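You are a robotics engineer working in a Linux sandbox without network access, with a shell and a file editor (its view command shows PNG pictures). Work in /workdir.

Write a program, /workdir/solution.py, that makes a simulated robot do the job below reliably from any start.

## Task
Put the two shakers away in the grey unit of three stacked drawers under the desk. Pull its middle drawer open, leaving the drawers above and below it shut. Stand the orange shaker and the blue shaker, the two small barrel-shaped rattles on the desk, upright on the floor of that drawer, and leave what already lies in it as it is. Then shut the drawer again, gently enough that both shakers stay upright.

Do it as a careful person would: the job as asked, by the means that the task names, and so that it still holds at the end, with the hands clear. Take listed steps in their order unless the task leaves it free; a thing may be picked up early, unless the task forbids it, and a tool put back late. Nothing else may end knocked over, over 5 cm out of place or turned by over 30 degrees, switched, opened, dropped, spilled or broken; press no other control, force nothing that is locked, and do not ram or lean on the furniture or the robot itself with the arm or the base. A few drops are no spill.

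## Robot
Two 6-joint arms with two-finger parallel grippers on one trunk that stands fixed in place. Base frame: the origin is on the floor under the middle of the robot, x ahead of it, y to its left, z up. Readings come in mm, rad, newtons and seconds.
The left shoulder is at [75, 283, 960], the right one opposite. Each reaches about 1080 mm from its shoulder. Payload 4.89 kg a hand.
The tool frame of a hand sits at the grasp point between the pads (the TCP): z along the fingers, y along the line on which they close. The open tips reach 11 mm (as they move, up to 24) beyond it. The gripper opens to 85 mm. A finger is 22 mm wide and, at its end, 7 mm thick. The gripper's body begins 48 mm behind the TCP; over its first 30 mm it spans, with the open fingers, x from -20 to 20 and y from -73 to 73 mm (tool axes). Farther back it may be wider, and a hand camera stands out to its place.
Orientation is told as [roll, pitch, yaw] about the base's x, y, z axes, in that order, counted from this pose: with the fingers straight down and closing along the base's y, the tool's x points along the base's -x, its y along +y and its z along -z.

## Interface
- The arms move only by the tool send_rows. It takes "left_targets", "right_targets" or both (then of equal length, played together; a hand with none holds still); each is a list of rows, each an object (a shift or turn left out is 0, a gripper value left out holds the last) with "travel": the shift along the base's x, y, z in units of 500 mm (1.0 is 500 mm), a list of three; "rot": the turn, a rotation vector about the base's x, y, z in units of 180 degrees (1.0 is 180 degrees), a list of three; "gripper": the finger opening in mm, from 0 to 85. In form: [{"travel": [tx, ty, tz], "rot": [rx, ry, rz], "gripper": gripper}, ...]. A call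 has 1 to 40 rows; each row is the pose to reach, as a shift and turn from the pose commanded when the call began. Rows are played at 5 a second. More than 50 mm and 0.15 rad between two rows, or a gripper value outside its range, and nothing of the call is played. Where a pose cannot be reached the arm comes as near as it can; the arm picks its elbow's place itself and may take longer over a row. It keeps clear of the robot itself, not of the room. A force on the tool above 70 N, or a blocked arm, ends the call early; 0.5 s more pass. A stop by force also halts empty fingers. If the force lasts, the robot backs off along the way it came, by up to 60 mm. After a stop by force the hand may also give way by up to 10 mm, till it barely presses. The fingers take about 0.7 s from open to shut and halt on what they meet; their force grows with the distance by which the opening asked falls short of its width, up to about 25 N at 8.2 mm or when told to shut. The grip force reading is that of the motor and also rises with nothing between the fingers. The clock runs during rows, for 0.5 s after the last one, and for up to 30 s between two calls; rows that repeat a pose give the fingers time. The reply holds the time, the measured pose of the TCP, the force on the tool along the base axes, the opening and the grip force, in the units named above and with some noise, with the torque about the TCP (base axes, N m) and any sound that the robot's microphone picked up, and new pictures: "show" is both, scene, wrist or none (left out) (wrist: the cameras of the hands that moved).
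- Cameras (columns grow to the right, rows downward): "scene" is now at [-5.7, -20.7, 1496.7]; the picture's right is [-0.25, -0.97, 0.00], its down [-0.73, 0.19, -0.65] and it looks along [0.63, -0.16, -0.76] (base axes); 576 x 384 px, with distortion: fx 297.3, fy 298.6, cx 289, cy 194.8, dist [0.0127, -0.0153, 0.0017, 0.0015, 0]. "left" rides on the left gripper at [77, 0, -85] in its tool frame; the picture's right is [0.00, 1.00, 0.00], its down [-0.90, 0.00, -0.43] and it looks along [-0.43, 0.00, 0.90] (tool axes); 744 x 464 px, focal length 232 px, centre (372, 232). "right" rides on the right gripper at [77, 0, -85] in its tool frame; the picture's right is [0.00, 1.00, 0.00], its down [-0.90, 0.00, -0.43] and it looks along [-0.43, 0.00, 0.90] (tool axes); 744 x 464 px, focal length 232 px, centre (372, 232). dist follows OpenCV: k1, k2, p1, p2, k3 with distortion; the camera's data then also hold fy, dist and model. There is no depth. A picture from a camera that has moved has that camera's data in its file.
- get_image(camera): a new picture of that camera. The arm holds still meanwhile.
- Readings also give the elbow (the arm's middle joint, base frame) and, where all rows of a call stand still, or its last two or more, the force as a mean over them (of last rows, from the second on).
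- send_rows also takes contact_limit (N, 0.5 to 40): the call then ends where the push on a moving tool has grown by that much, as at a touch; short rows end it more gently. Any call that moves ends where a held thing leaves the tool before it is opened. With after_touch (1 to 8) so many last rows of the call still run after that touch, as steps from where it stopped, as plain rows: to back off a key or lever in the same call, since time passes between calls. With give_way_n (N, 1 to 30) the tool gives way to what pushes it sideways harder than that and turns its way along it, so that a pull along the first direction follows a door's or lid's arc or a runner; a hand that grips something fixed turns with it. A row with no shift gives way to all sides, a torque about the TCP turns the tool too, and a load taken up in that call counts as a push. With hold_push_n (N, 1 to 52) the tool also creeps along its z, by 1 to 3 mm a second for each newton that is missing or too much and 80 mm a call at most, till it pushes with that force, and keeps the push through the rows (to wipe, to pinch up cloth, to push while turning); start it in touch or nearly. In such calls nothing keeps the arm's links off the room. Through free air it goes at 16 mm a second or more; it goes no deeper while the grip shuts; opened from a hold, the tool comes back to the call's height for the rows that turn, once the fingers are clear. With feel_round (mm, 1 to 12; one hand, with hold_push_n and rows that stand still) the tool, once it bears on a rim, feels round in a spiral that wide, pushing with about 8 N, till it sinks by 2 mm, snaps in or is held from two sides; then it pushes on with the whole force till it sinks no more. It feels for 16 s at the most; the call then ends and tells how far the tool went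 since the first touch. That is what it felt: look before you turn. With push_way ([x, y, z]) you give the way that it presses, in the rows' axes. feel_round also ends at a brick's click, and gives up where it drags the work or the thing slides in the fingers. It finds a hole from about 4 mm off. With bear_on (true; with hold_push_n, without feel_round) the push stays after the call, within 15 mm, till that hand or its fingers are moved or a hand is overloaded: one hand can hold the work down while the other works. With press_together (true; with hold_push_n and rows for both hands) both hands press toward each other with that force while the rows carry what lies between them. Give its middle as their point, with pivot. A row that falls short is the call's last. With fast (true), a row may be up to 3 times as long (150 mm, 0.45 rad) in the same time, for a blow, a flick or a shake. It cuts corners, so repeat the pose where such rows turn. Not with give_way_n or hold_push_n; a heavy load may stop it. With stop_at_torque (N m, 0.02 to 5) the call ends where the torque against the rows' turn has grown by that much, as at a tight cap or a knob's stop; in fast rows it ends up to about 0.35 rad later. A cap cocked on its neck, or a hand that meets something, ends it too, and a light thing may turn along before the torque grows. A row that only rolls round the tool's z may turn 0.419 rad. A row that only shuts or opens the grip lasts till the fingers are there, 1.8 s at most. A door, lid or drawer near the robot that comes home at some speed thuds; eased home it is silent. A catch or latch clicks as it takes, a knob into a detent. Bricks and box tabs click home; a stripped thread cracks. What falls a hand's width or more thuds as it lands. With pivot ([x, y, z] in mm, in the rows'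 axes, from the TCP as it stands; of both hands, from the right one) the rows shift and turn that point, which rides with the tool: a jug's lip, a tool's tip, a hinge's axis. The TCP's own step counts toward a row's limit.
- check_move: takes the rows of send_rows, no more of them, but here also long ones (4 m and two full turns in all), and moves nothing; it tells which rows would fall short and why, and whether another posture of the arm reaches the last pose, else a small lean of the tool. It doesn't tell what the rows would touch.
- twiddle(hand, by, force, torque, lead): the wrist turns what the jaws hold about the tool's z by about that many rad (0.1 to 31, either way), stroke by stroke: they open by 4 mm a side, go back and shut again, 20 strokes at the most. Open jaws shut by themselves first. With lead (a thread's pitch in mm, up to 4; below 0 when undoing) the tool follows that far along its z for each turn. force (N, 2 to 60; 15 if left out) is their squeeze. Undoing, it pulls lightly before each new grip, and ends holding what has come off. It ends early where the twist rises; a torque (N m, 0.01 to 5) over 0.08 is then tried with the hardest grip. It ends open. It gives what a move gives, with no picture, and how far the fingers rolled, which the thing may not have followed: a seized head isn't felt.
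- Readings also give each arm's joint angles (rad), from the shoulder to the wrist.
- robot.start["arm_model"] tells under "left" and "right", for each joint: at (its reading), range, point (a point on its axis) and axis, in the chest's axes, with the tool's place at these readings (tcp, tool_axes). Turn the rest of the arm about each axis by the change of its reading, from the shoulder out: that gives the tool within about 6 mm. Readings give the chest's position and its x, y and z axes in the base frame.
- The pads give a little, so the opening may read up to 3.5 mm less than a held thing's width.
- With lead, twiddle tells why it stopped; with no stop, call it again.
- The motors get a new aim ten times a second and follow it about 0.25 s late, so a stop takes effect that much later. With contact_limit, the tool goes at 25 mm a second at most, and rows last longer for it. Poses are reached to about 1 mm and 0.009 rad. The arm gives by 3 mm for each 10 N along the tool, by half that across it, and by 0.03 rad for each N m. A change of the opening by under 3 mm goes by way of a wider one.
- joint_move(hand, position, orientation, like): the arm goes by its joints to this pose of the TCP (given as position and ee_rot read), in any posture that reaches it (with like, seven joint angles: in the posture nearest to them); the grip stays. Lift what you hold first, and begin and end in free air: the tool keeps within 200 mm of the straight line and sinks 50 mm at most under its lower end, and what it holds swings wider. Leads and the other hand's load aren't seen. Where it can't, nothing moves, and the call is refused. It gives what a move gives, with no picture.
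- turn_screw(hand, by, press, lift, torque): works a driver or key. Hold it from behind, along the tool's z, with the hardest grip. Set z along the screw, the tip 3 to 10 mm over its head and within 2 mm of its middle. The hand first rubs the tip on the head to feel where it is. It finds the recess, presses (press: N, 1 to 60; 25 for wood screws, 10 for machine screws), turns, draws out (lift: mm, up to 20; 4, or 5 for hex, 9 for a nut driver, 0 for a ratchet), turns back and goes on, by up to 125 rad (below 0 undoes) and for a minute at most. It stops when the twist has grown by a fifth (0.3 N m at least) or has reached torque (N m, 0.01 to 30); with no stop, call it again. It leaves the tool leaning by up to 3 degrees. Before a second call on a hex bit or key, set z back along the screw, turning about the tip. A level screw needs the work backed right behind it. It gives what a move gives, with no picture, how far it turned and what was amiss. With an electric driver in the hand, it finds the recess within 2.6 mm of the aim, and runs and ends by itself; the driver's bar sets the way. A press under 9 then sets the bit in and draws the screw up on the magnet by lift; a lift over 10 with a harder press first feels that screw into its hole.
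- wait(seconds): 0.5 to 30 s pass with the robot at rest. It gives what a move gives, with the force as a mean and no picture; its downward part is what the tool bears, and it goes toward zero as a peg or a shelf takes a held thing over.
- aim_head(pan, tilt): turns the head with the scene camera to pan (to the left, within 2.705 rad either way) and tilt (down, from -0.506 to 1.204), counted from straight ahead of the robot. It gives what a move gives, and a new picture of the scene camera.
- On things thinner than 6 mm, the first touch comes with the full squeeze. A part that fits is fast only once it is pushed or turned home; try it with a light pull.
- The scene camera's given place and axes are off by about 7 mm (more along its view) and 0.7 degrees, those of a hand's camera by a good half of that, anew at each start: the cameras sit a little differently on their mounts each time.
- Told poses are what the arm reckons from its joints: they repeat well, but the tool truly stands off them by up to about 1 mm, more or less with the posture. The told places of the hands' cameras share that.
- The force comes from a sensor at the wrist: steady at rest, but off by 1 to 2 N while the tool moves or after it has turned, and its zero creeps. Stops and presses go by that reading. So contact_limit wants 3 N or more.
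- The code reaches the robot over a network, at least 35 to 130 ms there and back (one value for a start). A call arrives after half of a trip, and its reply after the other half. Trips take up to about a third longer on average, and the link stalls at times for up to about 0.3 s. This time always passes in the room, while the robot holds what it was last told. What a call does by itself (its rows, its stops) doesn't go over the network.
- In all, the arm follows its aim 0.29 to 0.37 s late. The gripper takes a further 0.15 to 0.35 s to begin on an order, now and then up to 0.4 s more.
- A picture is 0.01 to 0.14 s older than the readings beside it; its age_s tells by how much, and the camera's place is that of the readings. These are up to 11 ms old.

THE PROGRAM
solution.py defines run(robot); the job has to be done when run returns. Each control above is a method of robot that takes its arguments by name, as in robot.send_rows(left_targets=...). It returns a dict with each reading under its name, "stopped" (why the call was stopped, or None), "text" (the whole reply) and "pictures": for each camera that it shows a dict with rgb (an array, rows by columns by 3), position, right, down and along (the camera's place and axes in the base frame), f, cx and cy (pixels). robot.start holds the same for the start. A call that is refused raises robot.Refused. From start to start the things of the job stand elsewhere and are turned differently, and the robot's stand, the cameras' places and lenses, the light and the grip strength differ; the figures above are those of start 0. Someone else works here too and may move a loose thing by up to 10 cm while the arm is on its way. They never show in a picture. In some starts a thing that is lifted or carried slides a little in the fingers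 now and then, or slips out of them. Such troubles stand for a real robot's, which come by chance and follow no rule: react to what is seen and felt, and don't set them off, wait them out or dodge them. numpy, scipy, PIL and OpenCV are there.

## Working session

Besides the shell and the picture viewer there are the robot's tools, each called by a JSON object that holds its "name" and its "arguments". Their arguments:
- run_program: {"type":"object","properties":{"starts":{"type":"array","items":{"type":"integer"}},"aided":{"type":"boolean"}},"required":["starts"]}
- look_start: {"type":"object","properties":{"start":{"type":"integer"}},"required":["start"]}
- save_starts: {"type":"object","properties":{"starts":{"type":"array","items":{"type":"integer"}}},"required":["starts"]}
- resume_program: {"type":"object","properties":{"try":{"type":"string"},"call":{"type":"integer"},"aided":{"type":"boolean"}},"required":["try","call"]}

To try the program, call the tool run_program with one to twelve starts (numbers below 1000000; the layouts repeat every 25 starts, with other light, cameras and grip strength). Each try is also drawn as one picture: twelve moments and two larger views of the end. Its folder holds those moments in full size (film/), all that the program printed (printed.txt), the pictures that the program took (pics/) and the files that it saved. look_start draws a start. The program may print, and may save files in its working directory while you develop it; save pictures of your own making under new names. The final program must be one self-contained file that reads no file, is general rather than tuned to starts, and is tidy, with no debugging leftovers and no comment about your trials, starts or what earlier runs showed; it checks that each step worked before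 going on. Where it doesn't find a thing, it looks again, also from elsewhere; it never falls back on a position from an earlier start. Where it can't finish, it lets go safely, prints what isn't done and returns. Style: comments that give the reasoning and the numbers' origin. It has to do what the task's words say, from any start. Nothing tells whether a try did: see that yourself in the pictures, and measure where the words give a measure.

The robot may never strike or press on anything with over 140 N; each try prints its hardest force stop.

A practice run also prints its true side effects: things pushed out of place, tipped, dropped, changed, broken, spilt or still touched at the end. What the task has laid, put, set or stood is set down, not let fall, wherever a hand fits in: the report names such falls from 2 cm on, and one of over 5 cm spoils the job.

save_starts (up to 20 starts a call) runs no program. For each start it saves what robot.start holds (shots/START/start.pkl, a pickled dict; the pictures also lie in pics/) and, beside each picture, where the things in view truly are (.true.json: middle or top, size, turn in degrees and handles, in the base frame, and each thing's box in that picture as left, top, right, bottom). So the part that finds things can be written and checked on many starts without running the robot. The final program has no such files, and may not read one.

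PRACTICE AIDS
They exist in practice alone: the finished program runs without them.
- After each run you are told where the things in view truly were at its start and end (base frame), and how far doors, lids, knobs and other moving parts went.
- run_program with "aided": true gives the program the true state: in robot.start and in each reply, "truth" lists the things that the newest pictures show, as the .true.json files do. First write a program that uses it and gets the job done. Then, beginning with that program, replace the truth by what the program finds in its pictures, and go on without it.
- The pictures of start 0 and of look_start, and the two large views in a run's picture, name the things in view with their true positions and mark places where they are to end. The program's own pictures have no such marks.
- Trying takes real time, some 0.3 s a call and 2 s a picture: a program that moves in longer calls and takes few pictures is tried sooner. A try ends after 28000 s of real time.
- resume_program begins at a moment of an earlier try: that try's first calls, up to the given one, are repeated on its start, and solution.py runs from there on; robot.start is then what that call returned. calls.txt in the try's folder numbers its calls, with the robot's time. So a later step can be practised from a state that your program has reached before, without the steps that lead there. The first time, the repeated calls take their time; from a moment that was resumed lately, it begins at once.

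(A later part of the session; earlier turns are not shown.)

```bash
cd /workdir/dev; cat src/c_move.py src/d_view.py
```

```text
# ---------------------------------------------------------------- moving

def other_hand(hand):
    return "right" if hand == "left" else "left"


def rest_joints(hand):
    """High beside its own shoulder, out of the other arm's way and the head camera's view."""
    side = HANDS[hand]
    return joints_for(hand, np.array([430.0, 470.0 * side, 1080.0]), turned(UP, 0.3 * side) @ FINGERS_DOWN)


def straight(start, end, spacing=5.0):
    """Closely spaced poses from one (position, axes) to another."""
    turn = Rotation.from_matrix(end[1] @ start[1].T).as_rotvec()
    count = 2 + int(max(np.linalg.norm(end[0] - start[0]), 300 * np.linalg.norm(turn)) / spacing)
    t = np.linspace(0, 1, count)[:, None]
    return start[0] + t * (end[0] - start[0]), Rotation.from_rotvec(t * turn).as_matrix() @ start[1]


def joint_line(a, b, spacing=0.02):
    return np.linspace(a, b, 2 + int(np.abs(b - a).max() / spacing))


class Driver:
    """The robot with its latest readings, and moves that keep clear of the room."""

    def __init__(self, robot):
        self.robot, self.now, self.room = robot, dict(robot.start), None
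        self.random = np.random.default_rng(0)
        self.shifts = {hand: [] for hand in HANDS}      # estimates of each camera's mounting error
        self.visited = {hand: [] for hand in HANDS}     # postures on the routes so far
        for hand in HANDS:
            self.view_of(hand, robot.start["pictures"][hand])

    def call(self, control, **arguments):
        reply = getattr(self.robot, control)(**arguments)
        self.now.update(reply)
        return reply

    def view_of(self, hand, picture):
        """The first pictures that show the fingers wide open also serve to place that camera."""
        if self.opening(hand) > 84 and len(self.shifts[hand]) < 5:
            contrast, shift = camera_shift(View(picture), *self.pose(hand))
            if contrast > 0.65:
                self.shifts[hand].append(shift)
        return View(picture, np.median(self.shifts[hand] or np.zeros((1, 3)), 0))

    def look(self, hand):
        return self.view_of(hand, self.call("get_image", camera=hand)["pictures"][hand])

    def pose(self, hand):
        turn = Rotation.from_euler("xyz", self.now[hand + "_ee_rot"]).as_matrix()
        return np.array(self.now[hand + "_position"], float), turn @ FINGERS_DOWN

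    def joints(self, hand):
        # The readings list seven angles; the third stands for a joint that this arm lacks.
        return np.delete(np.array(self.now[hand + "_joint angles"], float), 2)

    def opening(self, hand):
        return self.now[hand + "_width"]

    def force(self, hand):
        return np.array(self.now[hand + "_contact_force"], float)

    def gaps(self, hand, q, opening, other_q, skip=None):
        """The arm's least clearance for each row of joint angles, with the other arm at other_q."""
        balls = [np.concatenate(column) for column in zip(*arm_balls(other_hand(hand), other_q, 85.0))]
        return np.concatenate([self.room.gap(hand, some, opening, balls, skip)
                               for some in np.array_split(q, 1 + len(q) // 500)])

    def ease(self, hand, q, opening=85.0, skip=None):
        """How comfortable joint angles are while the other arm rests: 1 is ample, 0 a limit or a touch."""
        ease = joint_ease(q)
        inside = ease > 0
        if inside.any():
            gaps = self.gaps(hand, q[inside], opening, rest_joints(other_hand(hand)), skip)
            ease[inside] = np.minimum(ease[inside], gaps / GOOD_GAP)
        return ease

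    def set_opening(self, hand, opening):
        return self.call("send_rows", **{hand + "_targets": [{"gripper": float(opening)}]})

    def follow(self, hand, path, step=40.0, **options):
        """Play closely spaced poses at about step mm a row. Returns why it stopped, or None."""
        positions, axes = path
        shifts = np.linalg.norm(np.diff(positions, axis=0), axis=1)
        turns = Rotation.from_matrix(axes[1:] @ np.swapaxes(axes[:-1], 1, 2)).magnitude()
        # A turn counts as the wrist's swing, so 45 mm a row stay under the limits of 50 mm and 0.15 rad.
        rows_used = np.r_[0, np.cumsum(np.maximum(shifts, 330 * turns) / step + 1e-9)]
        # Speed up and slow down over two rows, so that nothing held or carried is jolted.
        speeds = np.ones(int(rows_used[-1]) + 3)
        speeds[[1, -2]], speeds[[0, -1]] = 0.7, 0.3
        marks = np.minimum(np.cumsum(speeds) / speeds.sum() * rows_used[-1], rows_used[-1])
        places = np.stack([np.interp(marks, rows_used, c) for c in positions.T], 1)
        frames = Slerp(rows_used, Rotation.from_matrix(axes))(marks).as_matrix()
        for some in np.array_split(np.arange(len(marks)), 1 + (len(marks) - 1) // 40):
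            position, frame = self.pose(hand)
            rows = [{"travel": ((places[i] - position) / 500).tolist(),
                     "rot": (Rotation.from_matrix(frames[i] @ frame.T).as_rotvec() / np.pi).tolist()}
                    for i in some]
            stopped = self.call("send_rows", **{hand + "_targets": rows}, **options)["stopped"]
            if stopped:
                return stopped
        return None

    def move_to(self, hand, position, axes=None, **options):
        start = self.pose(hand)
        return self.follow(hand, straight(start, (position, start[1] if axes is None else axes)), **options)

    def move_by(self, hand, shift, **options):
        return self.move_to(hand, self.pose(hand)[0] + shift, **options)

    def withdraw(self, hand, skip):
        """Take the hand up and away from the shaker named skip, by a straight way that is clear."""
        position, axes = self.pose(hand)
        rise = 150 if position[2] < UNIT_TOP else 70

        def worst(shift):
            q = joints_for(hand, *straight((position, axes), (position + shift, axes), 10))
            return min(0.2, self.ease(hand, q[1:], self.opening(hand), skip).min())

        self.move_by(hand, max([rise * UP, 70 * UP, -100 * axes[:, 2]], key=worst), step=25)

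    def route(self, hand, goal, barred):
        """(joint angles, clearances) from here to the goal, by way of other postures, or None.

        It keeps away from the barred postures as from an obstacle, with 100 mm for a radian."""
        def gaps(q):
            return np.min([self.gaps(hand, q, self.opening(hand), self.joints(other_hand(hand)))]
                          + [100 * np.linalg.norm(q - posture, axis=1) for posture in barred], 0)

        ends = np.array([self.joints(hand), goal])
        tight, (positions, axes) = gaps(ends), tool_pose(hand, ends)
        # The way out of a tight place is mostly a shift of the hand: up, or up and aside.
        shifts = np.vstack([lattice([0], [0], [80, 160, 260]),
                            lattice([0, 80, 160], [-250, -120, 120, 250], [30, 80, 160]) @ self.room.axes.T])
        # And a way that was found before often serves again, if only backwards.
        exits = np.vstack([*joints_for(hand, positions + shifts[:, None], axes), *self.visited[hand]])
        for wanted in (40, 28, 18, 18, 14, 10, 10):
            # Random postures round the direct way, and most of them near its ends.
            nodes = ends[0] + (goal - ends[0]) * self.random.uniform(-0.5, 1.5, (400, 1)).clip(0, 1)
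            nodes += self.random.normal(0, 1, nodes.shape) * self.random.uniform(0.1, 0.6, (400, 1))
            nodes = np.vstack([exits[gaps(exits) > min(wanted, *tight) - 3], nodes[gaps(nodes) > wanted][:70]])
            nodes = np.vstack([ends, nodes[joint_ease(nodes) > 0.5]])
            # The joints near the shoulder sweep most, so their turns cost most.
            lengths = cdist(*[nodes * [3, 3, 2.5, 1.2, 1, 0.5]] * 2) + 0.05
            checked = set()
            for _ in range(300):
                before = dijkstra(lengths, indices=1, return_predecessors=True)[1]
                stops = [0]
                while stops[-1] > 1 or stops == [0]:
                    stops.append(before[stops[-1]])
                if stops[-1] != 1:
                    break
                for a, b in sorted(set(zip(stops, stops[1:])) - checked):
                    line = joint_line(nodes[a], nodes[b], 0.025)
                    # Close to a tight start or goal, no more room is asked than there is.
                    need = (tight - 3 + 50 * np.abs(line[:, None] - ends).max(-1)).min(1)
                    if (gaps(line) < np.minimum(need, wanted)).any():
                        lengths[a, b] = lengths[b, a] = np.inf
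                        break
                    checked.add((a, b))
                else:
                    note('route', wanted, tight, len(stops), len(checked))
                    self.visited[hand] = np.unique(np.vstack([*self.visited[hand], *nodes[stops]]).round(2), axis=0)
                    way = np.vstack([joint_line(nodes[a], nodes[b]) for a, b in zip(stops, stops[1:])])
                    return way, gaps(way)
        return None

    def travel(self, hand, goal, opening=85.0):
        """Take the empty hand through free air to these joint angles and this opening, if it can be."""
        if self.opening(hand) > opening + 3:
            self.set_opening(hand, opening)
        barred = []
        # The arm reaches a pose to about 1 mm and 0.009 rad, so much more means it was hindered.
        while (np.linalg.norm(self.pose(hand)[0] - tool_pose(hand, goal)[0]) > 4
               or np.abs(goal - self.joints(hand)).max() > 0.05):
            route = self.route(hand, goal, barred) if len(barred) < 4 else None
            if route is None:
                return False
            way, gaps = route
            # The arm lags and so cuts corners, by less than a row's length: slower where it is tight.
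            self.follow(hand, tool_pose(hand, way), np.clip(gaps[1:], 10, 40))
            reached = np.argmin(np.abs(way - self.joints(hand)).max(1))
            barred.append(way[min(reached + 3, len(way) - 1)])
        if self.opening(hand) < opening - 3:
            self.set_opening(hand, opening)
        return True

    def rest(self, hand):
        return self.travel(hand, rest_joints(hand))

    def reach(self, hand, goal, opening=85.0):
        """Travel, after the other arm has gone to rest: only one arm works at a time."""
        return self.rest(other_hand(hand)) and self.travel(hand, goal, opening)


# ---------------------------------------------------------------- pictures

# The hand camera's place and its axes (right, down, along, as columns) in the tool frame.
CAMERA_AT = np.array([77.0, 0.0, -85.0])
CAMERA_AXES = np.array([[0.0, 1.0, 0.0], [-0.902, 0.0, -0.431], [-0.431, 0.0, 0.902]]).T
FINGER_ROW = 268        # the fingers show in a hand camera's picture from this row down


def climb(score, start, steps, rounds):
    """(score, parameters) at the nearest peak: a grid search that halves its steps."""
    offsets = lattice(*[[0, -1, 1]] * len(steps)) * steps
    best = np.array(start, float)
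    for _ in range(rounds):
        for _ in range(6):
            scores = score(best + offsets)
            step = offsets[np.argmax(scores)]
            best += step
            if not step.any():
                break
        offsets = offsets / 2
    return scores.max(), best


class View:
    """A picture with its camera's geometry; shift corrects its place, in the camera's axes."""

    def __init__(self, picture, shift=(0.0, 0.0, 0.0)):
        self.axes = np.array([picture["right"], picture["down"], picture["along"]], float).T
        self.position = np.array(picture["position"], float) + self.axes @ shift
        self.focal = np.array([picture["f"], picture.get("fy", picture["f"])])
        self.centre = np.array([picture["cx"], picture["cy"]])
        self.dist = picture.get("dist")
        # In logarithms a change of light adds the same everywhere; the 8 tames dark grain.
        self.log = np.log(cv2.GaussianBlur(picture["rgb"].astype(np.float32), (0, 0), 0.7) + 8)
        self.light = self.log.mean(-1)

    def project(self, points):
        """Pixels (column, row) of points in the base frame; far outside for those behind."""
        local = (points - self.position) @ self.axes
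        xy = local[..., :2] / np.maximum(local[..., 2:], 1.0)
        if self.dist is not None:
            k1, k2, p1, p2, k3 = self.dist
            r = np.minimum(dot(xy, xy), 3.0)[..., None]
            xy = xy * (1 + r * (k1 + r * (k2 + r * k3)) + 2 * (xy @ [p2, p1])[..., None]) + r * [p2, p1]
        return np.where(local[..., 2:] > 1.0, xy * self.focal + self.centre, -1e4)

    def sample(self, image, points, outside=0.0):
        """The values of a one-channel image of this view where the points show."""
        pixels = self.project(points)
        return map_coordinates(image, [pixels[..., 1], pixels[..., 0]], order=1, cval=outside)

    def pixel_size(self, point):
        """The mm that one pixel spans at this point."""
        return max(50.0, (point - self.position) @ self.axes[:, 2]) / self.focal[0]


def camera_shift(view, position, axes):
    """(contrast, shift): how far a hand camera sits from its told place, in its own axes.

    Each fingertip shows the camera a pale flank of known size. Fitting the two flanks takes
    out the mount's error of several mm, which is most of the error near the fingers."""
    y, z = np.array([44.5, 50.0]), np.array([-26.0, 10.0])      # with the fingers wide open
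    along, across = np.linspace(*z, 10)[1:-1], np.linspace(*y, 5)[1:-1]
    edge = np.vstack([lattice([11], y[:1], along), lattice([11], y[1:], along),
                      lattice([11], across, z[:1]), lattice([11], across, z[1:])])
    inward = np.repeat([[0, 1, 0], [0, -1, 0], [0, 0, 1], [0, 0, -1]], [8, 8, 3, 3], 0)
    edge, inward = (np.vstack([a, a * [1, -1, 1]]) @ axes.T for a in (edge, inward))

    def contrast(shifts, reach):
        points = position + edge - (shifts @ view.axes.T)[:, None]
        step = view.sample(view.light, points + reach * inward) - view.sample(view.light, points - reach * inward)
        # The inner edge borders the dark pad. The others may border anything, even white.
        step = np.where(np.arange(len(edge)) % 22 < 8, step, 0.7 * np.abs(step))
        return np.clip(step, -0.3, 0.3).mean(1) / 0.3

    shifts = lattice(np.arange(-10.0, 11), np.arange(-10.0, 11), np.arange(-15.0, 16, 1.5))
    start = shifts[np.argmax(contrast(shifts, 1.0))]
    return climb(lambda shifts: contrast(shifts, 0.7), start, [0.5, 0.5, 0.5], 2)


# ---------------------------------------------------------------- seeing the drawer unit

def bar_scores(view, poses, height, count):
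    """For rows of (x, y, yaw), up to 1: how well a bar there matches a bright streak."""
    middle = np.c_[poses[:, :2], np.full(len(poses), height)]
    along = np.c_[-np.sin(poses[:, 2]), np.cos(poses[:, 2]), np.zeros(len(poses))]
    across = unit(np.cross(along, middle - view.position))
    pixel, half = view.pixel_size(middle.mean(0)), BAR_LENGTH / 2

    def streak(lengths):
        points = middle[:, None] + lengths[:, None] * along[:, None]
        a, b, c, d = (view.sample(view.light, points + width * across[:, None], 6.0)
                      for width in (-1.8, 1.8, -BAR_RADIUS - 1.5 * pixel, BAR_RADIUS + 1.5 * pixel))
        # The polished bar's core is some 7 mm wide and at least half as bright again as the front.
        return np.clip((np.minimum((a + b) / 2, 5.6) - np.maximum(c, d)) / 0.5, 0, 1).mean(1)

    beyond = np.outer([-1, 1], half + pixel + np.array([0, 6, 12])).ravel()
    return streak(np.linspace(pixel - half, half - pixel, count)) - 0.3 * streak(beyond)


def find_unit(view, middle, reach, yaws):
    """(score, (x, y, yaw)) of three bars above each other, within reach of the point middle."""
    pixel = view.pixel_size(np.r_[middle[:2], BAR_HEIGHTS[1]])
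    # The yaws are only worth trying where all three heights show something thin and bright.
    size = 2 * int(2 + 2 * BAR_RADIUS / pixel) + 1
    thin = cv2.morphologyEx(view.light, cv2.MORPH_TOPHAT, np.ones((size, size), np.uint8))
    thin = cv2.dilate(thin, np.ones((3, 3), np.uint8))
    offsets = np.arange(-reach, reach, max(4.0, 1.4 * pixel))
    places = middle[:2] + lattice(offsets, offsets)
    hint = np.min([view.sample(thin, np.c_[places, np.full(len(places), z)]) for z in BAR_HEIGHTS], 0)
    places = places[np.argsort(-hint)[:800]]
    poses = np.c_[np.repeat(places, len(yaws), 0), np.tile(yaws, len(places))]

    def score(poses, count):
        each = np.array([bar_scores(view, poses, z, count) for z in BAR_HEIGHTS])
        return (each.mean(0) + each.min(0)) / 2

    starts = poses[np.argsort(-score(poses, 8))[:6]]
    return max((climb(lambda poses: score(poses, 30), start, [pixel, pixel, 0.03], 4) for start in starts),
               key=lambda found: found[0])


def find_bar(view, room, reach):
    """(score, u): how far the middle bar stands from where the room has it, seen from close."""
    shifts = np.arange(-reach, reach, 0.5)
    places = room.to_base([-room.pulled, 0, 0]) + np.outer(shifts, room.inward)
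    scores = bar_scores(view, np.c_[places[:, :2], np.full(len(shifts), room.yaw)], BAR_HEIGHTS[1], 30)
    # The peak is flat-topped, so its middle is surer than its highest point.
    weights = np.maximum(scores - 0.5 * scores.max(), 0) * (np.abs(shifts - shifts[np.argmax(scores)]) < 12)
    return scores.max(), (weights @ shifts) / (weights.sum() + 1e-9)
```

```bash
cd /workdir/dev; cat src/e_shaker.py
```

```text
# ---------------------------------------------------------------- seeing the shakers

BAND, BEVEL = 15.0, 5.0     # half the height of the dark band; the radius of the rounded ends
# On which side of the axis each point of a shaker's outline lies.
OUTLINE_SIDES = np.r_[np.repeat([-1, 1], 6), np.tile(np.sign(np.arange(-3, 4)), 3), np.repeat([1, -1], 7)]


def tint(view, name):
    """How much more orange, or more blue, each pixel is than grey is in the room's warm light.

    Grey things lie near 0 (they get warmer with shade), a shaker at 0.3 to 0.8. Orange is
    told by green against blue, because the reddish floor has little of that."""
    red, green, blue = np.moveaxis(view.log, -1, 0)
    if name == "orange":
        return green - blue + 0.08 * view.light - 0.6
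    return blue - red - 0.15 * view.light + 1.16


def outlines(eye, centres, axes):
    """Where shakers' coloured parts end as seen from eye: points, outward normals, lengths."""
    towards = eye - centres
    axes = axes * np.where(dot(towards, axes) < 0, -1, 1)[:, None]       # towards the eye's end
    aside = towards - axes * dot(towards, axes)[:, None] + 1e-6
    limb = np.arccos(np.minimum(SHAKER_RADIUS / np.linalg.norm(aside, axis=1, keepdims=True), 0.999))
    # Both flanks, both borders of the band, the far end's near arc and the near end's far arc.
    counts, end = [12, 7, 7, 7, 14], SHAKER_HEIGHT / 2 - BEVEL
    angle = np.hstack([limb * np.repeat([-1, 1], 6), limb * np.tile(np.linspace(-0.8, 0.8, 7), 3),
                       limb + (2 * np.pi - 2 * limb) * np.linspace(0.04, 0.96, 14)])[..., None]
    height = np.r_[np.tile([-33, -26, -19, 19, 26, 33], 2), np.repeat([BAND, -BAND, -end, end], counts[1:])]
    bevel, sign = np.repeat([[0, 0, 0, BEVEL, BEVEL], [1, 1, -1, 1, 1]], counts, 1)[..., None]
    axes, front = axes[:, None], unit(aside)[:, None]
    radial = np.cos(angle) * front + np.sin(angle) * np.cross(axes, front)
    points = centres[:, None] + height[:, None] * axes + (SHAKER_RADIUS - bevel) * radial
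    pieces = np.cross(axes, radial) * SHAKER_RADIUS * np.repeat(
        np.hstack([limb, 2 * limb / 7, (np.pi - limb) / 7]), [12, 21, 14], 1)[..., None]
    pieces[:, :12] = 7 * axes * np.repeat([-1, 1], 6)[:, None]
    rays = eye - points
    seen = sign * np.cross(pieces, rays) / dot(rays, rays)[..., None]
    return points + bevel * unit(seen), unit(seen), np.linalg.norm(seen, axis=-1)


def fit_shaker(views, name, pose_of, starts, steps):
    """(score, Shaker) that best fits the views; the score is 1 where all of the outline shows.

    pose_of turns rows of parameters into (middles, axes); starts are rows worth trying."""
    shades = [tint(view, name) for view in views]
    centres, axes = pose_of(starts)
    pixel = views[0].pixel_size(centres.mean(0))

    def match(rows, reach):
        shown, whole = 0, 0
        for view, shade in zip(views, shades):
            points, normals, lengths = outlines(view.position, *pose_of(rows))
            inner = view.sample(shade, points - reach * normals)
            step = np.clip(inner - view.sample(shade, points + reach * normals, 9.0), -0.1, 0.4) / 0.4
            shown, whole = shown + step * np.clip(inner / 0.2, 0, 1) * lengths, whole + lengths.sum(1)
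        return shown, whole

    def merit(rows, reach):
        # Seen end-on, half a shaker passes for a whole one: so more outline counts for more.
        shown, whole = match(rows, reach)
        return shown.sum(1) / whole ** 0.3

    hint = np.max([views[0].sample(shades[0], centres + h * axes) for h in (-30, 30)], 0)
    starts = starts[hint >= min(0.12, hint.max())]
    merits = np.concatenate([merit(rows, 5.0) for rows in np.array_split(starts, 1 + len(starts) // 2000)])
    found = []
    for _ in range(4):
        rows = starts[np.argmax(merits)]
        merits[(np.abs(starts - rows) < 2.5 * np.array(steps)).all(1)] = -1
        # A wide reach across the outline draws the fit in; a narrow one makes it exact.
        for reach, scale in ((max(3.0, 1.2 * pixel), 0.5), (max(1.0, 1.2 * pixel), 0.15)):
            rows = climb(lambda rows: merit(rows, reach), rows, scale * np.array(steps), 2)[1]
        found.append(rows)
    # The corner of a brown packet matches one flank and one end: so the worse side counts.
    shown, whole = match(np.array(found), max(2.0, 1.5 * pixel))
    scores = (shown.sum(1) - np.abs(shown @ OUTLINE_SIDES)) / whole
    best = np.argmax(scores * whole ** 0.7)
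    return scores[best], Shaker(*(a[best] for a in pose_of(np.array(found))))


def find_shaker(view, name, room, low, high, level):
    """(score, Shaker) standing or lying at this level, between the corners low and high (u, v)."""
    def standing(rows):
        centres = room.to_base(np.c_[rows, np.full(len(rows), level + SHAKER_HEIGHT / 2)])
        return centres, UP + 0 * centres

    def lying(rows):
        centres = room.to_base(np.c_[rows[:, :2], np.full(len(rows), level + SHAKER_RADIUS)])
        return centres, turned(UP, rows[:, 2])[..., 0]

    headings = np.arange(0, np.pi, np.pi / 12)
    fits = [fit_shaker([view], name, standing, lattice(*map(np.arange, low, high, [6.0, 6.0])), [6.0, 6.0]),
            fit_shaker([view], name, lying, lattice(*map(np.arange, low, high, [8.0, 8.0]), headings), [8.0, 8.0, 0.25])]
    # A lying shaker shows its flanks squarely and scores higher, and so do things that mimic it.
    fits[1] = (fits[1][0] - 0.12, fits[1][1])
    note('fit', name, *[(round(float(f[0]), 2), room.to_unit(f[1].centre).round().tolist()) for f in fits])
    return max(fits, key=lambda fit: fit[0])


def find_again(view, name, shaker):
    """(score, Shaker) close to where this one is, at the same height and slope."""
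    def shifted(rows):
        return shaker.centre + rows * [1, 1, 0], turned(UP, rows[:, 2]) @ shaker.axis

    return fit_shaker([view], name, shifted, lattice([-6.0, 0, 6], [-6.0, 0, 6], [0]), [4.0, 4.0, 0.1])


def find_resting(views, name, shaker):
    """How a shaker rests that the first view took for standing or lying on the level.

    It may be on top of something, up to 24 mm high, which only several views can tell."""
    ray = views[0].position - shaker.centre
    shifts = np.array([ray / ray[2], [1, 0, 0], [0, 1, 0]])
    across = unit(np.cross(shaker.axis, ray))
    slopes = np.array([across, np.cross(shaker.axis, across)])

    def free(rows):
        return shaker.centre + rows[:, :3] @ shifts, unit(shaker.axis + rows[:, 3:] @ slopes)

    starts = lattice(np.arange(0.0, 31, 6), [-6, 0, 6], [-6, 0, 6], [-0.15, 0, 0.15], np.arange(-0.6, 0.7, 0.15))
    found = fit_shaker(views, name, free, starts, [6.0, 6.0, 6.0, 0.15, 0.15])[1]
    note('resting', found.centre - shaker.centre, found.axis @ shaker.axis, found.axis[2])
    # Within the cameras' error of the level, the level is the better guess.
    return found if found.centre[2] > shaker.centre[2] + 5 else find_again(views[-1], name, shaker)[1]


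def find_slide(view, name, position):
    """(score, mm) by which an upright shaker has slid down from its grip at position."""
    def sunk(rows):
        return position - (GRIP_RISE + rows) * UP, UP + 0 * rows

    score, shaker = fit_shaker([view], name, sunk, lattice(np.arange(-12.0, 60, 4)), [4.0])
    return score, position[2] - GRIP_RISE - shaker.centre[2]


def label_sense(view, shaker):
    """Above 0 where the label says that the shaker's axis points to its cap, below 0 if not.

    The two ends are alike. But the label's upper word is some 6 mm longer at each end than
    its lower one, and this returns by how many mm the line nearer the axis' head is longer."""
    towards = view.position - shaker.centre
    front = unit(towards - (towards @ shaker.axis) * shaker.axis)
    heights, around = np.arange(-22.0, 23), turned(shaker.axis, np.arange(-22, 23) / SHAKER_RADIUS) @ front
    light = view.sample(view.light, shaker.centre + heights[:, None, None] * shaker.axis + SHAKER_RADIUS * around)
    # Print is bright and short along the axis, unlike the gloss and the coloured parts.
    ink = cv2.morphologyEx(light, cv2.MORPH_TOPHAT, np.ones((13, 1), np.uint8)) > 0.3
    ink = cv2.morphologyEx(ink.astype(np.uint8), cv2.MORPH_CLOSE, np.ones((1, 4), np.uint8))
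    return float(np.subtract(*(ink[np.abs(heights - line) <= 2].any(0).sum() for line in (7, -7))))


# ---------------------------------------------------------------- seeing what is free

def map_floor(view, room):
    """Enter into the room's map which parts of the drawer's floor this view shows free or taken.

    The white cable and plug differ from the pale floor only by their thin dark outlines, which
    are darker than both their sides, as the edge of a shadow is not."""
    cells = room.floor_corner() + CELL * lattice(*map(np.arange, room.free.shape))
    points = room.to_base(np.c_[cells, np.full(len(cells), DRAWER_FLOOR)])
    pixels = view.project(points)
    shown = ((pixels > 2) & (pixels < [view.light.shape[1] - 3, FINGER_ROW])).all(1) & (cells[:, 0] < FRONT)
    rays = unit(points - view.position)
    for shaker in room.shakers.values():
        for centre in shaker.balls()[0]:
            shown &= np.linalg.norm(np.cross(rays, centre - view.position), axis=1) > SHAKER_RADIUS + 12
    if not shown.any():
        return
    pale = np.median(view.sample(view.light, points[shown]))
    creases = cv2.morphologyEx(view.light, cv2.MORPH_BLACKHAT, np.ones((5, 5), np.uint8))
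    # Grain reaches 0.03 and an outline 0.1 or more; no shadow is three times darker than the floor.
    taken = (creases > 0.055) | (view.light < pale - 1.1) | (tint(view, "orange") > 0.25)
    taken = cv2.dilate(taken.astype(np.float32), np.ones((2, 2), np.uint8))
    room.free.flat[shown] = view.sample(taken, points[shown]) < 0.5
```

```bash
cd /workdir/dev; cat src/f_plan.py
```

```text
# ---------------------------------------------------------------- choosing poses

BAR_OPENING = 34.0      # 11 mm of play on each side of the bar, and the tips still miss the front
BAR_DEPTH = 6.0         # the bar lies this far beyond the TCP: mid-pad when the fingers are shut
GRIP_RISE = 10.0        # above a shaker's middle: its cap then stays 13 mm from the palm
HOVER = 100.0           # from here the tips clear a shaker's cap, and it is in mid-picture
LOW_RISE = 20.0         # a carried shaker's foot clears a pen, and has not far to fall
HIGH_RISE = 120.0       # its foot passes 30 mm over the other's cap
RELEASE_OPENING = 66.0  # 12 mm of play on each side of a shaker that has been set down
NARROW_OPENING = 56.0   # 7 mm of play, for a fallen one that may be near a wall
GATE = 35.0             # the u at which a shaker leaves the desk: it can still be stood there


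def viewpoint(driver, points, eyes):
    """(number of the eye, hand, joints) that best shows the points to a hand camera, or None.

    Earlier eyes are preferred. The fingers fill the picture's bottom and leave the part from
    45 degrees above its middle to 9 below, so that part is aimed at the points."""
    best = None
    rolls = np.radians(np.arange(0, 360, 15))
    for rank, eye in enumerate(eyes):
        along = unit(points.mean(0) - eye)
        right = turned(along, rolls) @ unit(np.cross(along, UP + 0.2 * driver.room.inward))
        camera = np.stack([right, np.cross(along, right), along + 0 * right], -1)
        camera = camera @ turned([1, 0, 0], np.radians(-17))
        x, y, z = np.moveaxis((points - eye) @ camera, -1, 0)
        missed = ((np.abs(x) > 1.5 * z) | (y < -0.95 * z) | (y > 0.14 * z)).mean(1)
        axes = camera @ CAMERA_AXES.T
        for hand in HANDS:
            other = other_hand(hand)
            q = joints_for(hand, eye - axes @ CAMERA_AT, axes)
            ease = driver.ease(hand, q)
            travel = np.abs(q - driver.joints(hand)).max(1) + np.abs(rest_joints(other) - driver.joints(other)).max()
            cost = np.where(ease > 0.8, 0.3 * rank + 6 * missed - np.minimum(ease, 2.0) + 0.2 * travel, np.inf)
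            i = np.argmin(cost)
            if cost[i] < (best[0] if best else np.inf):
                best = (cost[i], (rank, hand, q[i]))


def bar_grip(driver):
    """The best way to hold the shut drawer's bar: (hand, position, axes, length of the pull).

    The fingers close across the bar, slanting down because the shoulders are far above it.
    Tilt and swing are searched, since the hand must fit under the desk at the start of the
    pull and clear the robot's own column at its end."""
    room = driver.room
    tilt, swing, flip, offset = (a.ravel()[:, None] for a in np.meshgrid(
        np.radians(np.arange(32, 66, 4)), np.radians(np.arange(-30, 31, 10)), [1, -1], [-30, 0, 30]))
    ahead = np.sin(tilt) * room.inward - np.cos(tilt) * UP
    axes = tool_axes(ahead * np.cos(swing) + room.leftward * np.sin(swing),
                     flip * (np.cos(tilt) * room.inward + np.sin(tilt) * UP))
    grips = room.to_base([0, 0, BAR_HEIGHTS[1]]) + offset * room.leftward - BAR_DEPTH * axes[..., 2]
    best = (0.0, None)
    for hand in HANDS:
        def ease_at(shift):
            return driver.ease(hand, joints_for(hand, grips + shift, axes), BAR_OPENING, "bar")
        ease = np.minimum(ease_at(0), ease_at(-80 * axes[..., 2]))
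        # The runners end at 405 mm. The longer the pull, the more floor is open to the hand.
        for pull in (80, 160, 220, 270, 300, 330, 360, 385):
            ease = np.minimum(ease, ease_at(-pull * room.inward))
            leaving = np.minimum(ease, ease_at(-pull * room.inward - 45 * axes[..., 2]))
            merit = np.minimum(leaving, 1.2) + (pull - 385) / 200 - 0.2 * np.abs(swing[:, 0]) - np.abs(offset[:, 0]) / 600
            i = np.argmax(np.where(leaving > 0.3, merit, -9))
            if pull >= 270 and leaving[i] > 0.3 and (best[1] is None or merit[i] > best[0]):
                best = (merit[i], (hand, grips[i], axes[i], float(pull)))
    if best[1] is None:
        raise Failed("neither arm can pull the drawer far enough")
    note('bar grip', best[0], best[1][0], room.to_unit(best[1][1]), best[1][2][:, 2] @ room.axes, best[1][3])
    return best[1]


class Move:
    """How a hand takes a shaker: its opening on the way in, and its poses from there on."""

    def __init__(self, hand, opening, *legs):
        self.hand, self.opening = hand, opening
        self.positions, self.frames = (np.concatenate(column) for column in zip(*legs))

    def part(self, first, last):
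        """The poses between two indices, in either direction."""
        indices = np.linspace(first, last, abs(last - first) + 1).round().astype(int)
        return self.positions[indices], self.frames[indices]

    def is_smooth(self):
        q = joints_for(self.hand, self.positions, self.frames)
        return np.abs(np.diff(q, axis=0)).max() < 0.6 and joint_ease(q).min() > 0.2

    def ease(self, driver, name):
        q = joints_for(self.hand, self.positions[::2], self.frames[::2])
        return driver.ease(self.hand, q, 2 * SHAKER_RADIUS, name)


def resting_places(room, level, name, headings=None, deepest=DESK_EDGE - 55):
    """(cost, middles, axes) of free places for a shaker: standing, or lying at these headings.

    deepest limits u in the drawer: a hand that comes from above must get past the desk's edge."""
    if level == DESK_TOP:
        middle = room.to_unit(room.shakers[name].centre)[1]
        places = lattice(np.arange(30.0, 240, 30), middle + np.arange(-150, 151, 30))
    else:
        low = room.floor_corner()
        places = lattice(np.arange(low[0], deepest, 14), np.arange(low[1], -low[1], 14))
    axes = UP[None] if headings is None else turned(UP, headings)[..., 0]
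    height = level + (SHAKER_HEIGHT / 2 if headings is None else SHAKER_RADIUS)
    middles = np.repeat(room.to_base(np.c_[places, np.full(len(places), height)]), len(axes), 0)
    axes = np.tile(axes, (len(places), 1))
    # A lying one also needs room for its ends, and for a finger on each side.
    reaches = [0 * axes, 26 * axes, -26 * axes, 14 * np.cross(UP, axes), 14 * np.cross(axes, UP)]
    play = room.clearance(middles + np.array(reaches), level, name).min(0) - SHAKER_RADIUS
    order = np.argsort(-play)[:np.count_nonzero(play > (10 if headings is None else 4))]
    return -np.minimum(play[order], 40) / 25, middles[order], axes[order]


def spread(places, spacing, count):
    """The first so many of these (cost, middles, axes) that keep this far from each other."""
    ends = np.c_[places[1], SHAKER_HEIGHT * places[2]]
    left, kept = np.arange(len(ends)), []
    while len(left) and len(kept) < count:
        kept.append(left[0])
        left = left[np.linalg.norm(ends[left] - ends[left[0]], axis=1) > spacing]
    return [column[kept] for column in places]


# ---------------------------------------------------------------- from the desk to the drawer

def carry_path(room, start, end, turn, lane, rise, early):
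    """Poses from start (position, axes) up by rise, across and down to the position end.

    The hand turns about the vertical only, so what it holds stays upright; if early, it has
    done so before it leaves the desk. A shaker that slips must land where it can be taken
    again: it goes low over the desk, and leaves that straight above the drawer."""
    a, b = room.to_unit(start[0]), room.to_unit(end)
    height, gate = a[2] + rise, min(a[0], GATE)
    door = np.clip(a[1], *np.clip([b[1] - 40, b[1] + 40], -90, 90))
    detour = [] if lane is None else [[lane, a[1], height], [lane, door, height]]
    corners = np.array([a, [a[0], a[1], height], *detour, [gate, door, height],
                        [max(b[0], -130), door, height], b + 190 * UP, b])
    along = np.r_[0, np.cumsum(np.linalg.norm(np.diff(corners, axis=0), axis=1) + 1e-3)]
    # The turn is a fourth coordinate, with 100 mm for a radian.
    corners = np.c_[corners, np.interp(along, along[[1, -4 if early else -2]], [0, 100 * turn])]
    points = np.vstack([np.linspace(p, q, 2 + int(np.linalg.norm(q - p) / 12)) for p, q in zip(corners, corners[1:])])
    return room.to_base(points[:, :3]), turned(UP, points[:, 3] / 100) @ start[1]


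def set_downs(driver, hand, name, axes, spots):
    """(cost, position, turn) for standing a shaker, held with these axes, on one of the spots."""
    costs, middles = spots
    turns = np.radians(np.arange(-180, 180, 15))
    ease = np.full((len(middles), len(turns)), 1.3)
    for rise in (0, 100, 200):
        i, j = np.nonzero(ease > 0.4)
        q = joints_for(hand, middles[i] + (GRIP_RISE + rise) * UP, turned(UP, turns[j]) @ axes)
        ease[i, j] = np.minimum(ease[i, j], driver.ease(hand, q, RELEASE_OPENING, name))
    return [(costs[i] - ease[i, j], middles[i] + GRIP_RISE * UP, turns[j]) for i, j in zip(*np.nonzero(ease > 0.4))]


def best_carry(driver, hand, name, start, choices):
    """(cost, Move) of the best of the set-downs to which the whole way is clear, or None."""
    room = driver.room
    ranked = sorted(((cost + 0.15 * abs(whole), position, whole) for cost, position, turn in choices
                     for whole in (turn, turn - np.copysign(2 * np.pi, turn))), key=lambda choice: choice[0])
    # Low and direct, or low round the other shaker along a lane (a value of u), or else over it.
    routes = [(0.0, None, LOW_RISE), (0.1, 130, LOW_RISE), (0.1, 50, LOW_RISE), (0.15, 210, LOW_RISE),
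              (0.3, 10, LOW_RISE), (1.5, None, HIGH_RISE)]
    ways = sorted(((extra + late, lane, rise, not late) for extra, lane, rise in routes for late in (0.0, 0.4)),
                  key=lambda way: way[0])
    others = np.array([c for n, s in room.shakers.items() if n != name for c in s.balls()[0]]).reshape(-1, 1, 3)
    best, effort = None, 0
    for cost, position, turn in ranked:
        if effort > 500 or (best and cost > best[0]):
            break
        for extra, *way in ways:
            if best and cost + extra > best[0]:
                break
            move, effort = Move(hand, 85.0, carry_path(room, start, position, turn, *way)), effort + 1
            apart = np.abs(move.positions - GRIP_RISE * UP - others)
            brushes = (np.hypot(apart[..., 0], apart[..., 1]) < 2 * SHAKER_RADIUS + 15) & (apart[..., 2] < 80)
            if brushes.any() or not move.is_smooth():
                continue
            ease, effort = move.ease(driver, name).min(), effort + 15
            total = cost + extra + max(0.0, 1.0 - ease)
            if ease > 0.35 and (best is None or total < best[0]):
                best = (total, move)
    return best


def standing_grips(driver, name):
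    """(cost, hand, axes, slant) for taking a shaker that stands on the desk, best first.

    The fingers always close level, so that the pads keep it upright. The hand comes from
    straight above where it can, and slants only as far as the reach demands."""
    position = driver.room.shakers[name].centre + GRIP_RISE * UP
    slant, yaw = np.radians(lattice([0, 12, 24, 32, 40, 48, 56, 66, -12, -24, -32, -40], np.arange(0, 360, 15))).T
    axes = turned(UP, yaw) @ turned([0, 1, 0], slant) @ FINGERS_DOWN
    stops = position - np.multiply.outer([0, HOVER / 2, HOVER], axes[..., 2])
    choices = []
    for hand in HANDS:
        q = joints_for(hand, stops, axes)
        ease = driver.ease(hand, q, 85.0, name).min(0)
        ease[np.ptp(q[..., 5], axis=0) > 1] = -1
        cost = 1.5 * np.abs(slant) - np.minimum(ease, 1.3) + 0.1 * np.abs(q[2, :, 5])
        # Fingers that close along the desk's edge keep off the things behind the shaker.
        cost += 0.3 * np.abs(axes[..., 1] @ driver.room.inward)
        choices += [(cost[i], hand, axes[i], slant[i]) for i in np.flatnonzero(ease > 0.4)]
    return sorted(choices, key=lambda choice: choice[0])


def plan_transfer(driver, name):
    """The best Move that takes an upright shaker from the desk into the drawer, or None."""
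    spots = [column[:80] for column in resting_places(driver.room, DRAWER_FLOOR, name)[:2]]
    position = driver.room.shakers[name].centre + GRIP_RISE * UP
    best, known, tried = None, {}, Counter()
    for cost, hand, axes, slant in standing_grips(driver, name):
        if not len(spots[0]) or (best and cost + spots[0][0] - 1.3 > best[0]):
            break
        tried[hand, slant] += 1
        if tried[hand, slant] > 3:
            continue
        # Grips of one slant differ by a turn about the vertical, so they share their set-downs.
        if (hand, slant) not in known:
            known[hand, slant] = axes, set_downs(driver, hand, name, axes, spots)
        first, choices = known[hand, slant]
        ahead = Rotation.from_matrix(axes @ first.T).as_rotvec()[2]
        choices = [(c, p, (turn - ahead + np.pi) % (2 * np.pi) - np.pi) for c, p, turn in choices]
        carry = best_carry(driver, hand, name, (position, axes), choices)
        if carry and (best is None or cost + carry[0] < best[0]):
            best = (cost + carry[0], carry[1])
            note('transfer', name, hand, np.degrees(slant).round(), round(cost, 2), round(carry[0], 2), driver.room.to_unit(carry[1].positions[-1]))


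# ---------------------------------------------------------------- righting a fallen shaker

def shaker_grips():
    """Rows of (lean, flip, slide, rise) that tell how a hand may hold a shaker across its barrel.

    The hand is on one side of the barrel and leans from there towards the cap; flip puts the
    camera before or behind. The TCP is slide mm towards the cap and rise mm towards that side."""
    grips = lattice(np.radians([-54, -46, -38, -30, -15, 0, 15, 30, 38, 46, 54, 70, 90]), [1, -1],
                    [-22, -11, 0, 11, 22], [0, 7, 15])
    lean, _, slide, rise = grips.T
    # The palm is 48 mm behind the TCP, and the fingertips, on a shaker, 22 mm beyond it.
    rim = SHAKER_HEIGHT / 2 * np.abs(np.sin(lean)) - slide * np.sin(lean) + (SHAKER_RADIUS - rise) * np.cos(lean)
    return grips[(rim < 41) & (rise <= 16 * np.cos(lean)) & ((rise > 0) == (lean < 1.0))]


def hold_poses(middles, axes, sides, grips):
    """The TCP's poses for shakers (rows) that are held from these sides with these grips (columns)."""
    lean, flip, slide, rise = grips.T[..., None]
    middles, axes, sides = middles[:, None], axes[:, None], sides[:, None]
    return (middles + slide * axes + rise * sides,
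            tool_axes(-np.cos(lean) * sides - np.sin(lean) * axes, flip * np.cross(sides, axes)))


def hold_costs(driver, hand, name, poses, least, rises):
    """What it costs to reach these poses and leave them again; infinite with less ease than least."""
    room, (positions, frames) = driver.room, poses
    level = room.shakers[name].level
    # The fingertips' corners, open and shut on a shaker: the fingers grow longer as they shut.
    corners = np.vstack([lattice([-11, 11], [-half, half], [reach]) for half, reach in ((35, 20), (28, 22.5))])
    tips = positions[..., None, :] + corners @ np.swapaxes(frames, -1, -2)
    ease = np.where(room.tip_gap(tips).min(-1) > 2.5, 1.0, -1.0)
    for place in room.blocked:
        ease[np.linalg.norm(positions - place, axis=-1) < 13] = -1.0
    for back, rise in [(0, 0), (HOVER, 0), (HOVER / 2, 0)] + [(0, rise) for rise in rises]:
        live = ease > least
        q = joints_for(hand, positions[live] - back * frames[live][..., 2] + rise * UP, frames[live])
        ease[live] = np.minimum(ease[live], driver.ease(hand, q, NARROW_OPENING, name))
    # Low fingertips may come down on what lies about, which is 8 to 24 mm high.
    crowded = (room.clearance(tips, level, name) < 3) * np.clip((level + 24 - tips[..., 2]) / 20, 0, 1)
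    return np.where(ease > least, 1.0 - ease + crowded.max(-1), np.inf)


def turning_move(driver, hand, name, start, end):
    """A Move between two poses by way of the least height at which the shaker can turn, or None."""
    shaker = driver.room.shakers[name]
    held = (shaker.balls()[0] - start[0]) @ start[1]
    for height in shaker.level + np.array([80, 110, 150, 210]):
        for way in (UP, -start[1][:, 2]):
            a = (start[0] + way * (height - start[0][2]) / way[2], start[1])
            b = (np.r_[end[0][:2], height], end[1])
            # The tool turns as it would if the joints did so evenly, which keeps them in range.
            frames = tool_pose(hand, joint_line(joints_for(hand, *a), joints_for(hand, *b), 0.04))[1]
            across = np.linspace(a[0], b[0], len(frames)), frames
            move = Move(hand, NARROW_OPENING, straight(start, a, 10), across, straight(b, end, 10))
            if (driver.room.held_gap(across[0][:, None] + held @ np.swapaxes(frames, 1, 2), name) > 2
                    and move.is_smooth() and move.ease(driver, name).min() > 0.1):
                return move
    return None


def plan_righting(driver, name):
    """The first Move of the cheapest chain that stands a shaker upright on a free place, or None.

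    Only a hand that leans far over the cap can stand a lying shaker between the drawer's walls.
    Where there is no room for that, the shaker is first laid somewhere better."""
    room, random = driver.room, driver.random
    shaker, grips = room.shakers[name], shaker_grips()
    around = turned(UP, np.radians(np.arange(0, 360, 20)))[..., 0]
    sides = around if shaker.stands else turned(shaker.axis, np.radians([0, 12, -12, 23, -23])) @ UP
    sides = unit(sides - np.outer(sides @ shaker.axis, shaker.axis))
    starts = hold_poses(shaker.centre + 0 * sides, shaker.axis + 0 * sides, sides, grips)
    # Chance breaks ties, so that a grip which has failed is not simply tried again.
    taking = {hand: hold_costs(driver, hand, name, starts, 0.12, ()) + random.uniform(0, 0.2, len(grips))
              + 0.03 * grips[:, 3] + 0.01 * np.abs(grips[:, 2]) for hand in HANDS}
    spots = spread(resting_places(room, shaker.level, name, None, -10), 35, 18)
    beds = spread(resting_places(room, shaker.level, name, np.radians(np.arange(0, 360, 15)), -10), 45, 160)
    costs, middles, axes = (np.concatenate([np.repeat(a, len(around), 0), b]) for a, b in zip(spots, beds))
    if not len(spots[0]) or np.isinf(list(taking.values())).all():
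        return None
    lying = axes[:, 2] < 0.5
    ends = hold_poses(middles, axes, np.vstack([np.tile(around, (len(spots[0]), 1)), UP + 0 * beds[1]]), grips)
    putting = {hand: hold_costs(driver, hand, name, ends, 0.3, (75, 150)) for hand in HANDS}
    # What is still to pay from each place: for a lying one a further move, counted as 2.
    onward = np.where(lying, np.inf, 0.3 * costs)
    for _ in range(2):
        via = [(cost + (cost + onward[:, None]).min(0)).min(1) for cost in putting.values()]
        onward = np.where(lying, 2 + 0.5 * (costs + 1.6) + np.min(via, 0), onward)
    choices = []
    for hand in HANDS:
        total = taking[hand].min(0) + putting[hand] + onward[:, None]
        # The two best places for each grip, so that one bad grip does not use up the tries.
        choices += [(total[i, j], hand, np.argmin(taking[hand][:, j]), i, j)
                    for j in range(len(grips)) for i in np.argsort(total[:, j])[:2] if total[i, j] < np.inf]
    for cost, hand, side, place, grip in sorted(choices)[:40]:
        move = turning_move(driver, hand, name, [a[side, grip] for a in starts], [a[place, grip] for a in ends])
        if move:
            note('right', name, hand, 'cost', round(cost, 2), 'side', side, 'grip', grips[grip] * [57.3, 1, 1, 1], 'to', room.to_unit(middles[place]), axes[place] @ room.axes, 'top', move.positions[:, 2].max())
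            return move
    note('no righting', len(choices), len(spots[0]), len(beds[0]))
    return None


def nudge_strokes(room, name):
    """The way from a lying shaker towards open floor, and the fingertips' stroke that moves it.

    It is rolled that way, but first slid lengthwise if it would roll into something."""
    shaker = room.shakers[name]
    middle = room.to_base([100 if shaker.level == DESK_TOP else (room.floor_corner()[0] - 30) / 2, 0, 0])
    way = unit(np.cross(UP, shaker.axis))
    way *= np.sign(way @ (middle - shaker.centre))
    along = np.cross(way, UP)

    def free(lengthwise, sideways):
        points = shaker.centre + lattice(lengthwise, sideways) @ [along, way]
        return room.clearance(points, shaker.level, name).min() > 5

    for shift in sorted(np.arange(-140, 141, 20), key=abs):
        track = np.sign(shift) * np.arange(50, abs(shift) + 50, 8)
        if free(shift + np.arange(-42, 43, 7), np.arange(28, 80, 7)) and (not shift or free(track, [0, 10])):
            return way, np.clip(shift, -60, 60) * along if shift else 36 * way
    return way, 36 * way


def plan_nudge(driver, name):
    """A Move that drags a lying shaker to where it can be gripped, under the shut tips, or None.

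    The hand closes along the barrel, so it turns its thin side to a wall, and it leans towards
    the open floor, so it reaches under the top drawer."""
    room, shaker = driver.room, driver.room.shakers[name]
    way, stroke = nudge_strokes(room, name)
    rows = lattice(np.radians([0, 10, 20, 30, 40, 50, 58]), np.radians([0, 15, -15, 30, -30]), [1, -1],
                   [0, 15, -15, 28, -28], [-8, 4])
    # The tips' lower edge starts 8 mm behind the barrel's top, or beside a wall 4 mm before it.
    # A stroke of 36 mm rolls the barrel by half that, so it stays under the tips.
    rows = rows[(rows[:, 4] < 0) | (rows[:, 0] < 0.4)]
    lean, askew, flip, slide, offset = rows.T[..., None]
    axes = tool_axes(-np.cos(lean) * UP - np.sin(lean) * way - np.tan(askew) * shaker.axis, flip * shaker.axis)
    # Shut, the tips end 24 mm beyond the TCP and span 22 by 14 mm.
    corners = lattice([-11, 11], [-7, 7], [24]) @ np.swapaxes(axes, 1, 2)
    lowest = corners[np.arange(len(rows)), np.argmin(corners @ (UP - 0.01 * way), 1)]
    positions = shaker.centre + slide * shaker.axis + offset * way + (SHAKER_RADIUS - 1) * UP - lowest
    stops = positions + np.array([0 * positions, stroke + 0 * positions, -HOVER / 2 * axes[..., 2], -HOVER * axes[..., 2]])
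    free = room.tip_gap(positions[:, None] + corners).min(1) > 1.5
    best = (np.inf, None)
    for hand in HANDS:
        ease = driver.ease(hand, joints_for(hand, stops, axes), 0.0, name).min(0)
        cost = np.abs(rows) @ [0.4, 1.0, 0, 0.01, -0.03] - np.minimum(ease, 0.7) + driver.random.uniform(0, 0.1, len(rows))
        cost[~free | (ease < 0.2)] = np.inf
        i = np.argmin(cost)
        if cost[i] < best[0]:
            best = (cost[i], Move(hand, 0.0, straight((stops[0, i], axes[i]), (stops[1, i], axes[i]))))
            note('nudge', stroke @ room.axes, hand, rows[i] * [57.3, 57.3, 1, 1, 1], round(ease[i], 2))
    return best[1]
```

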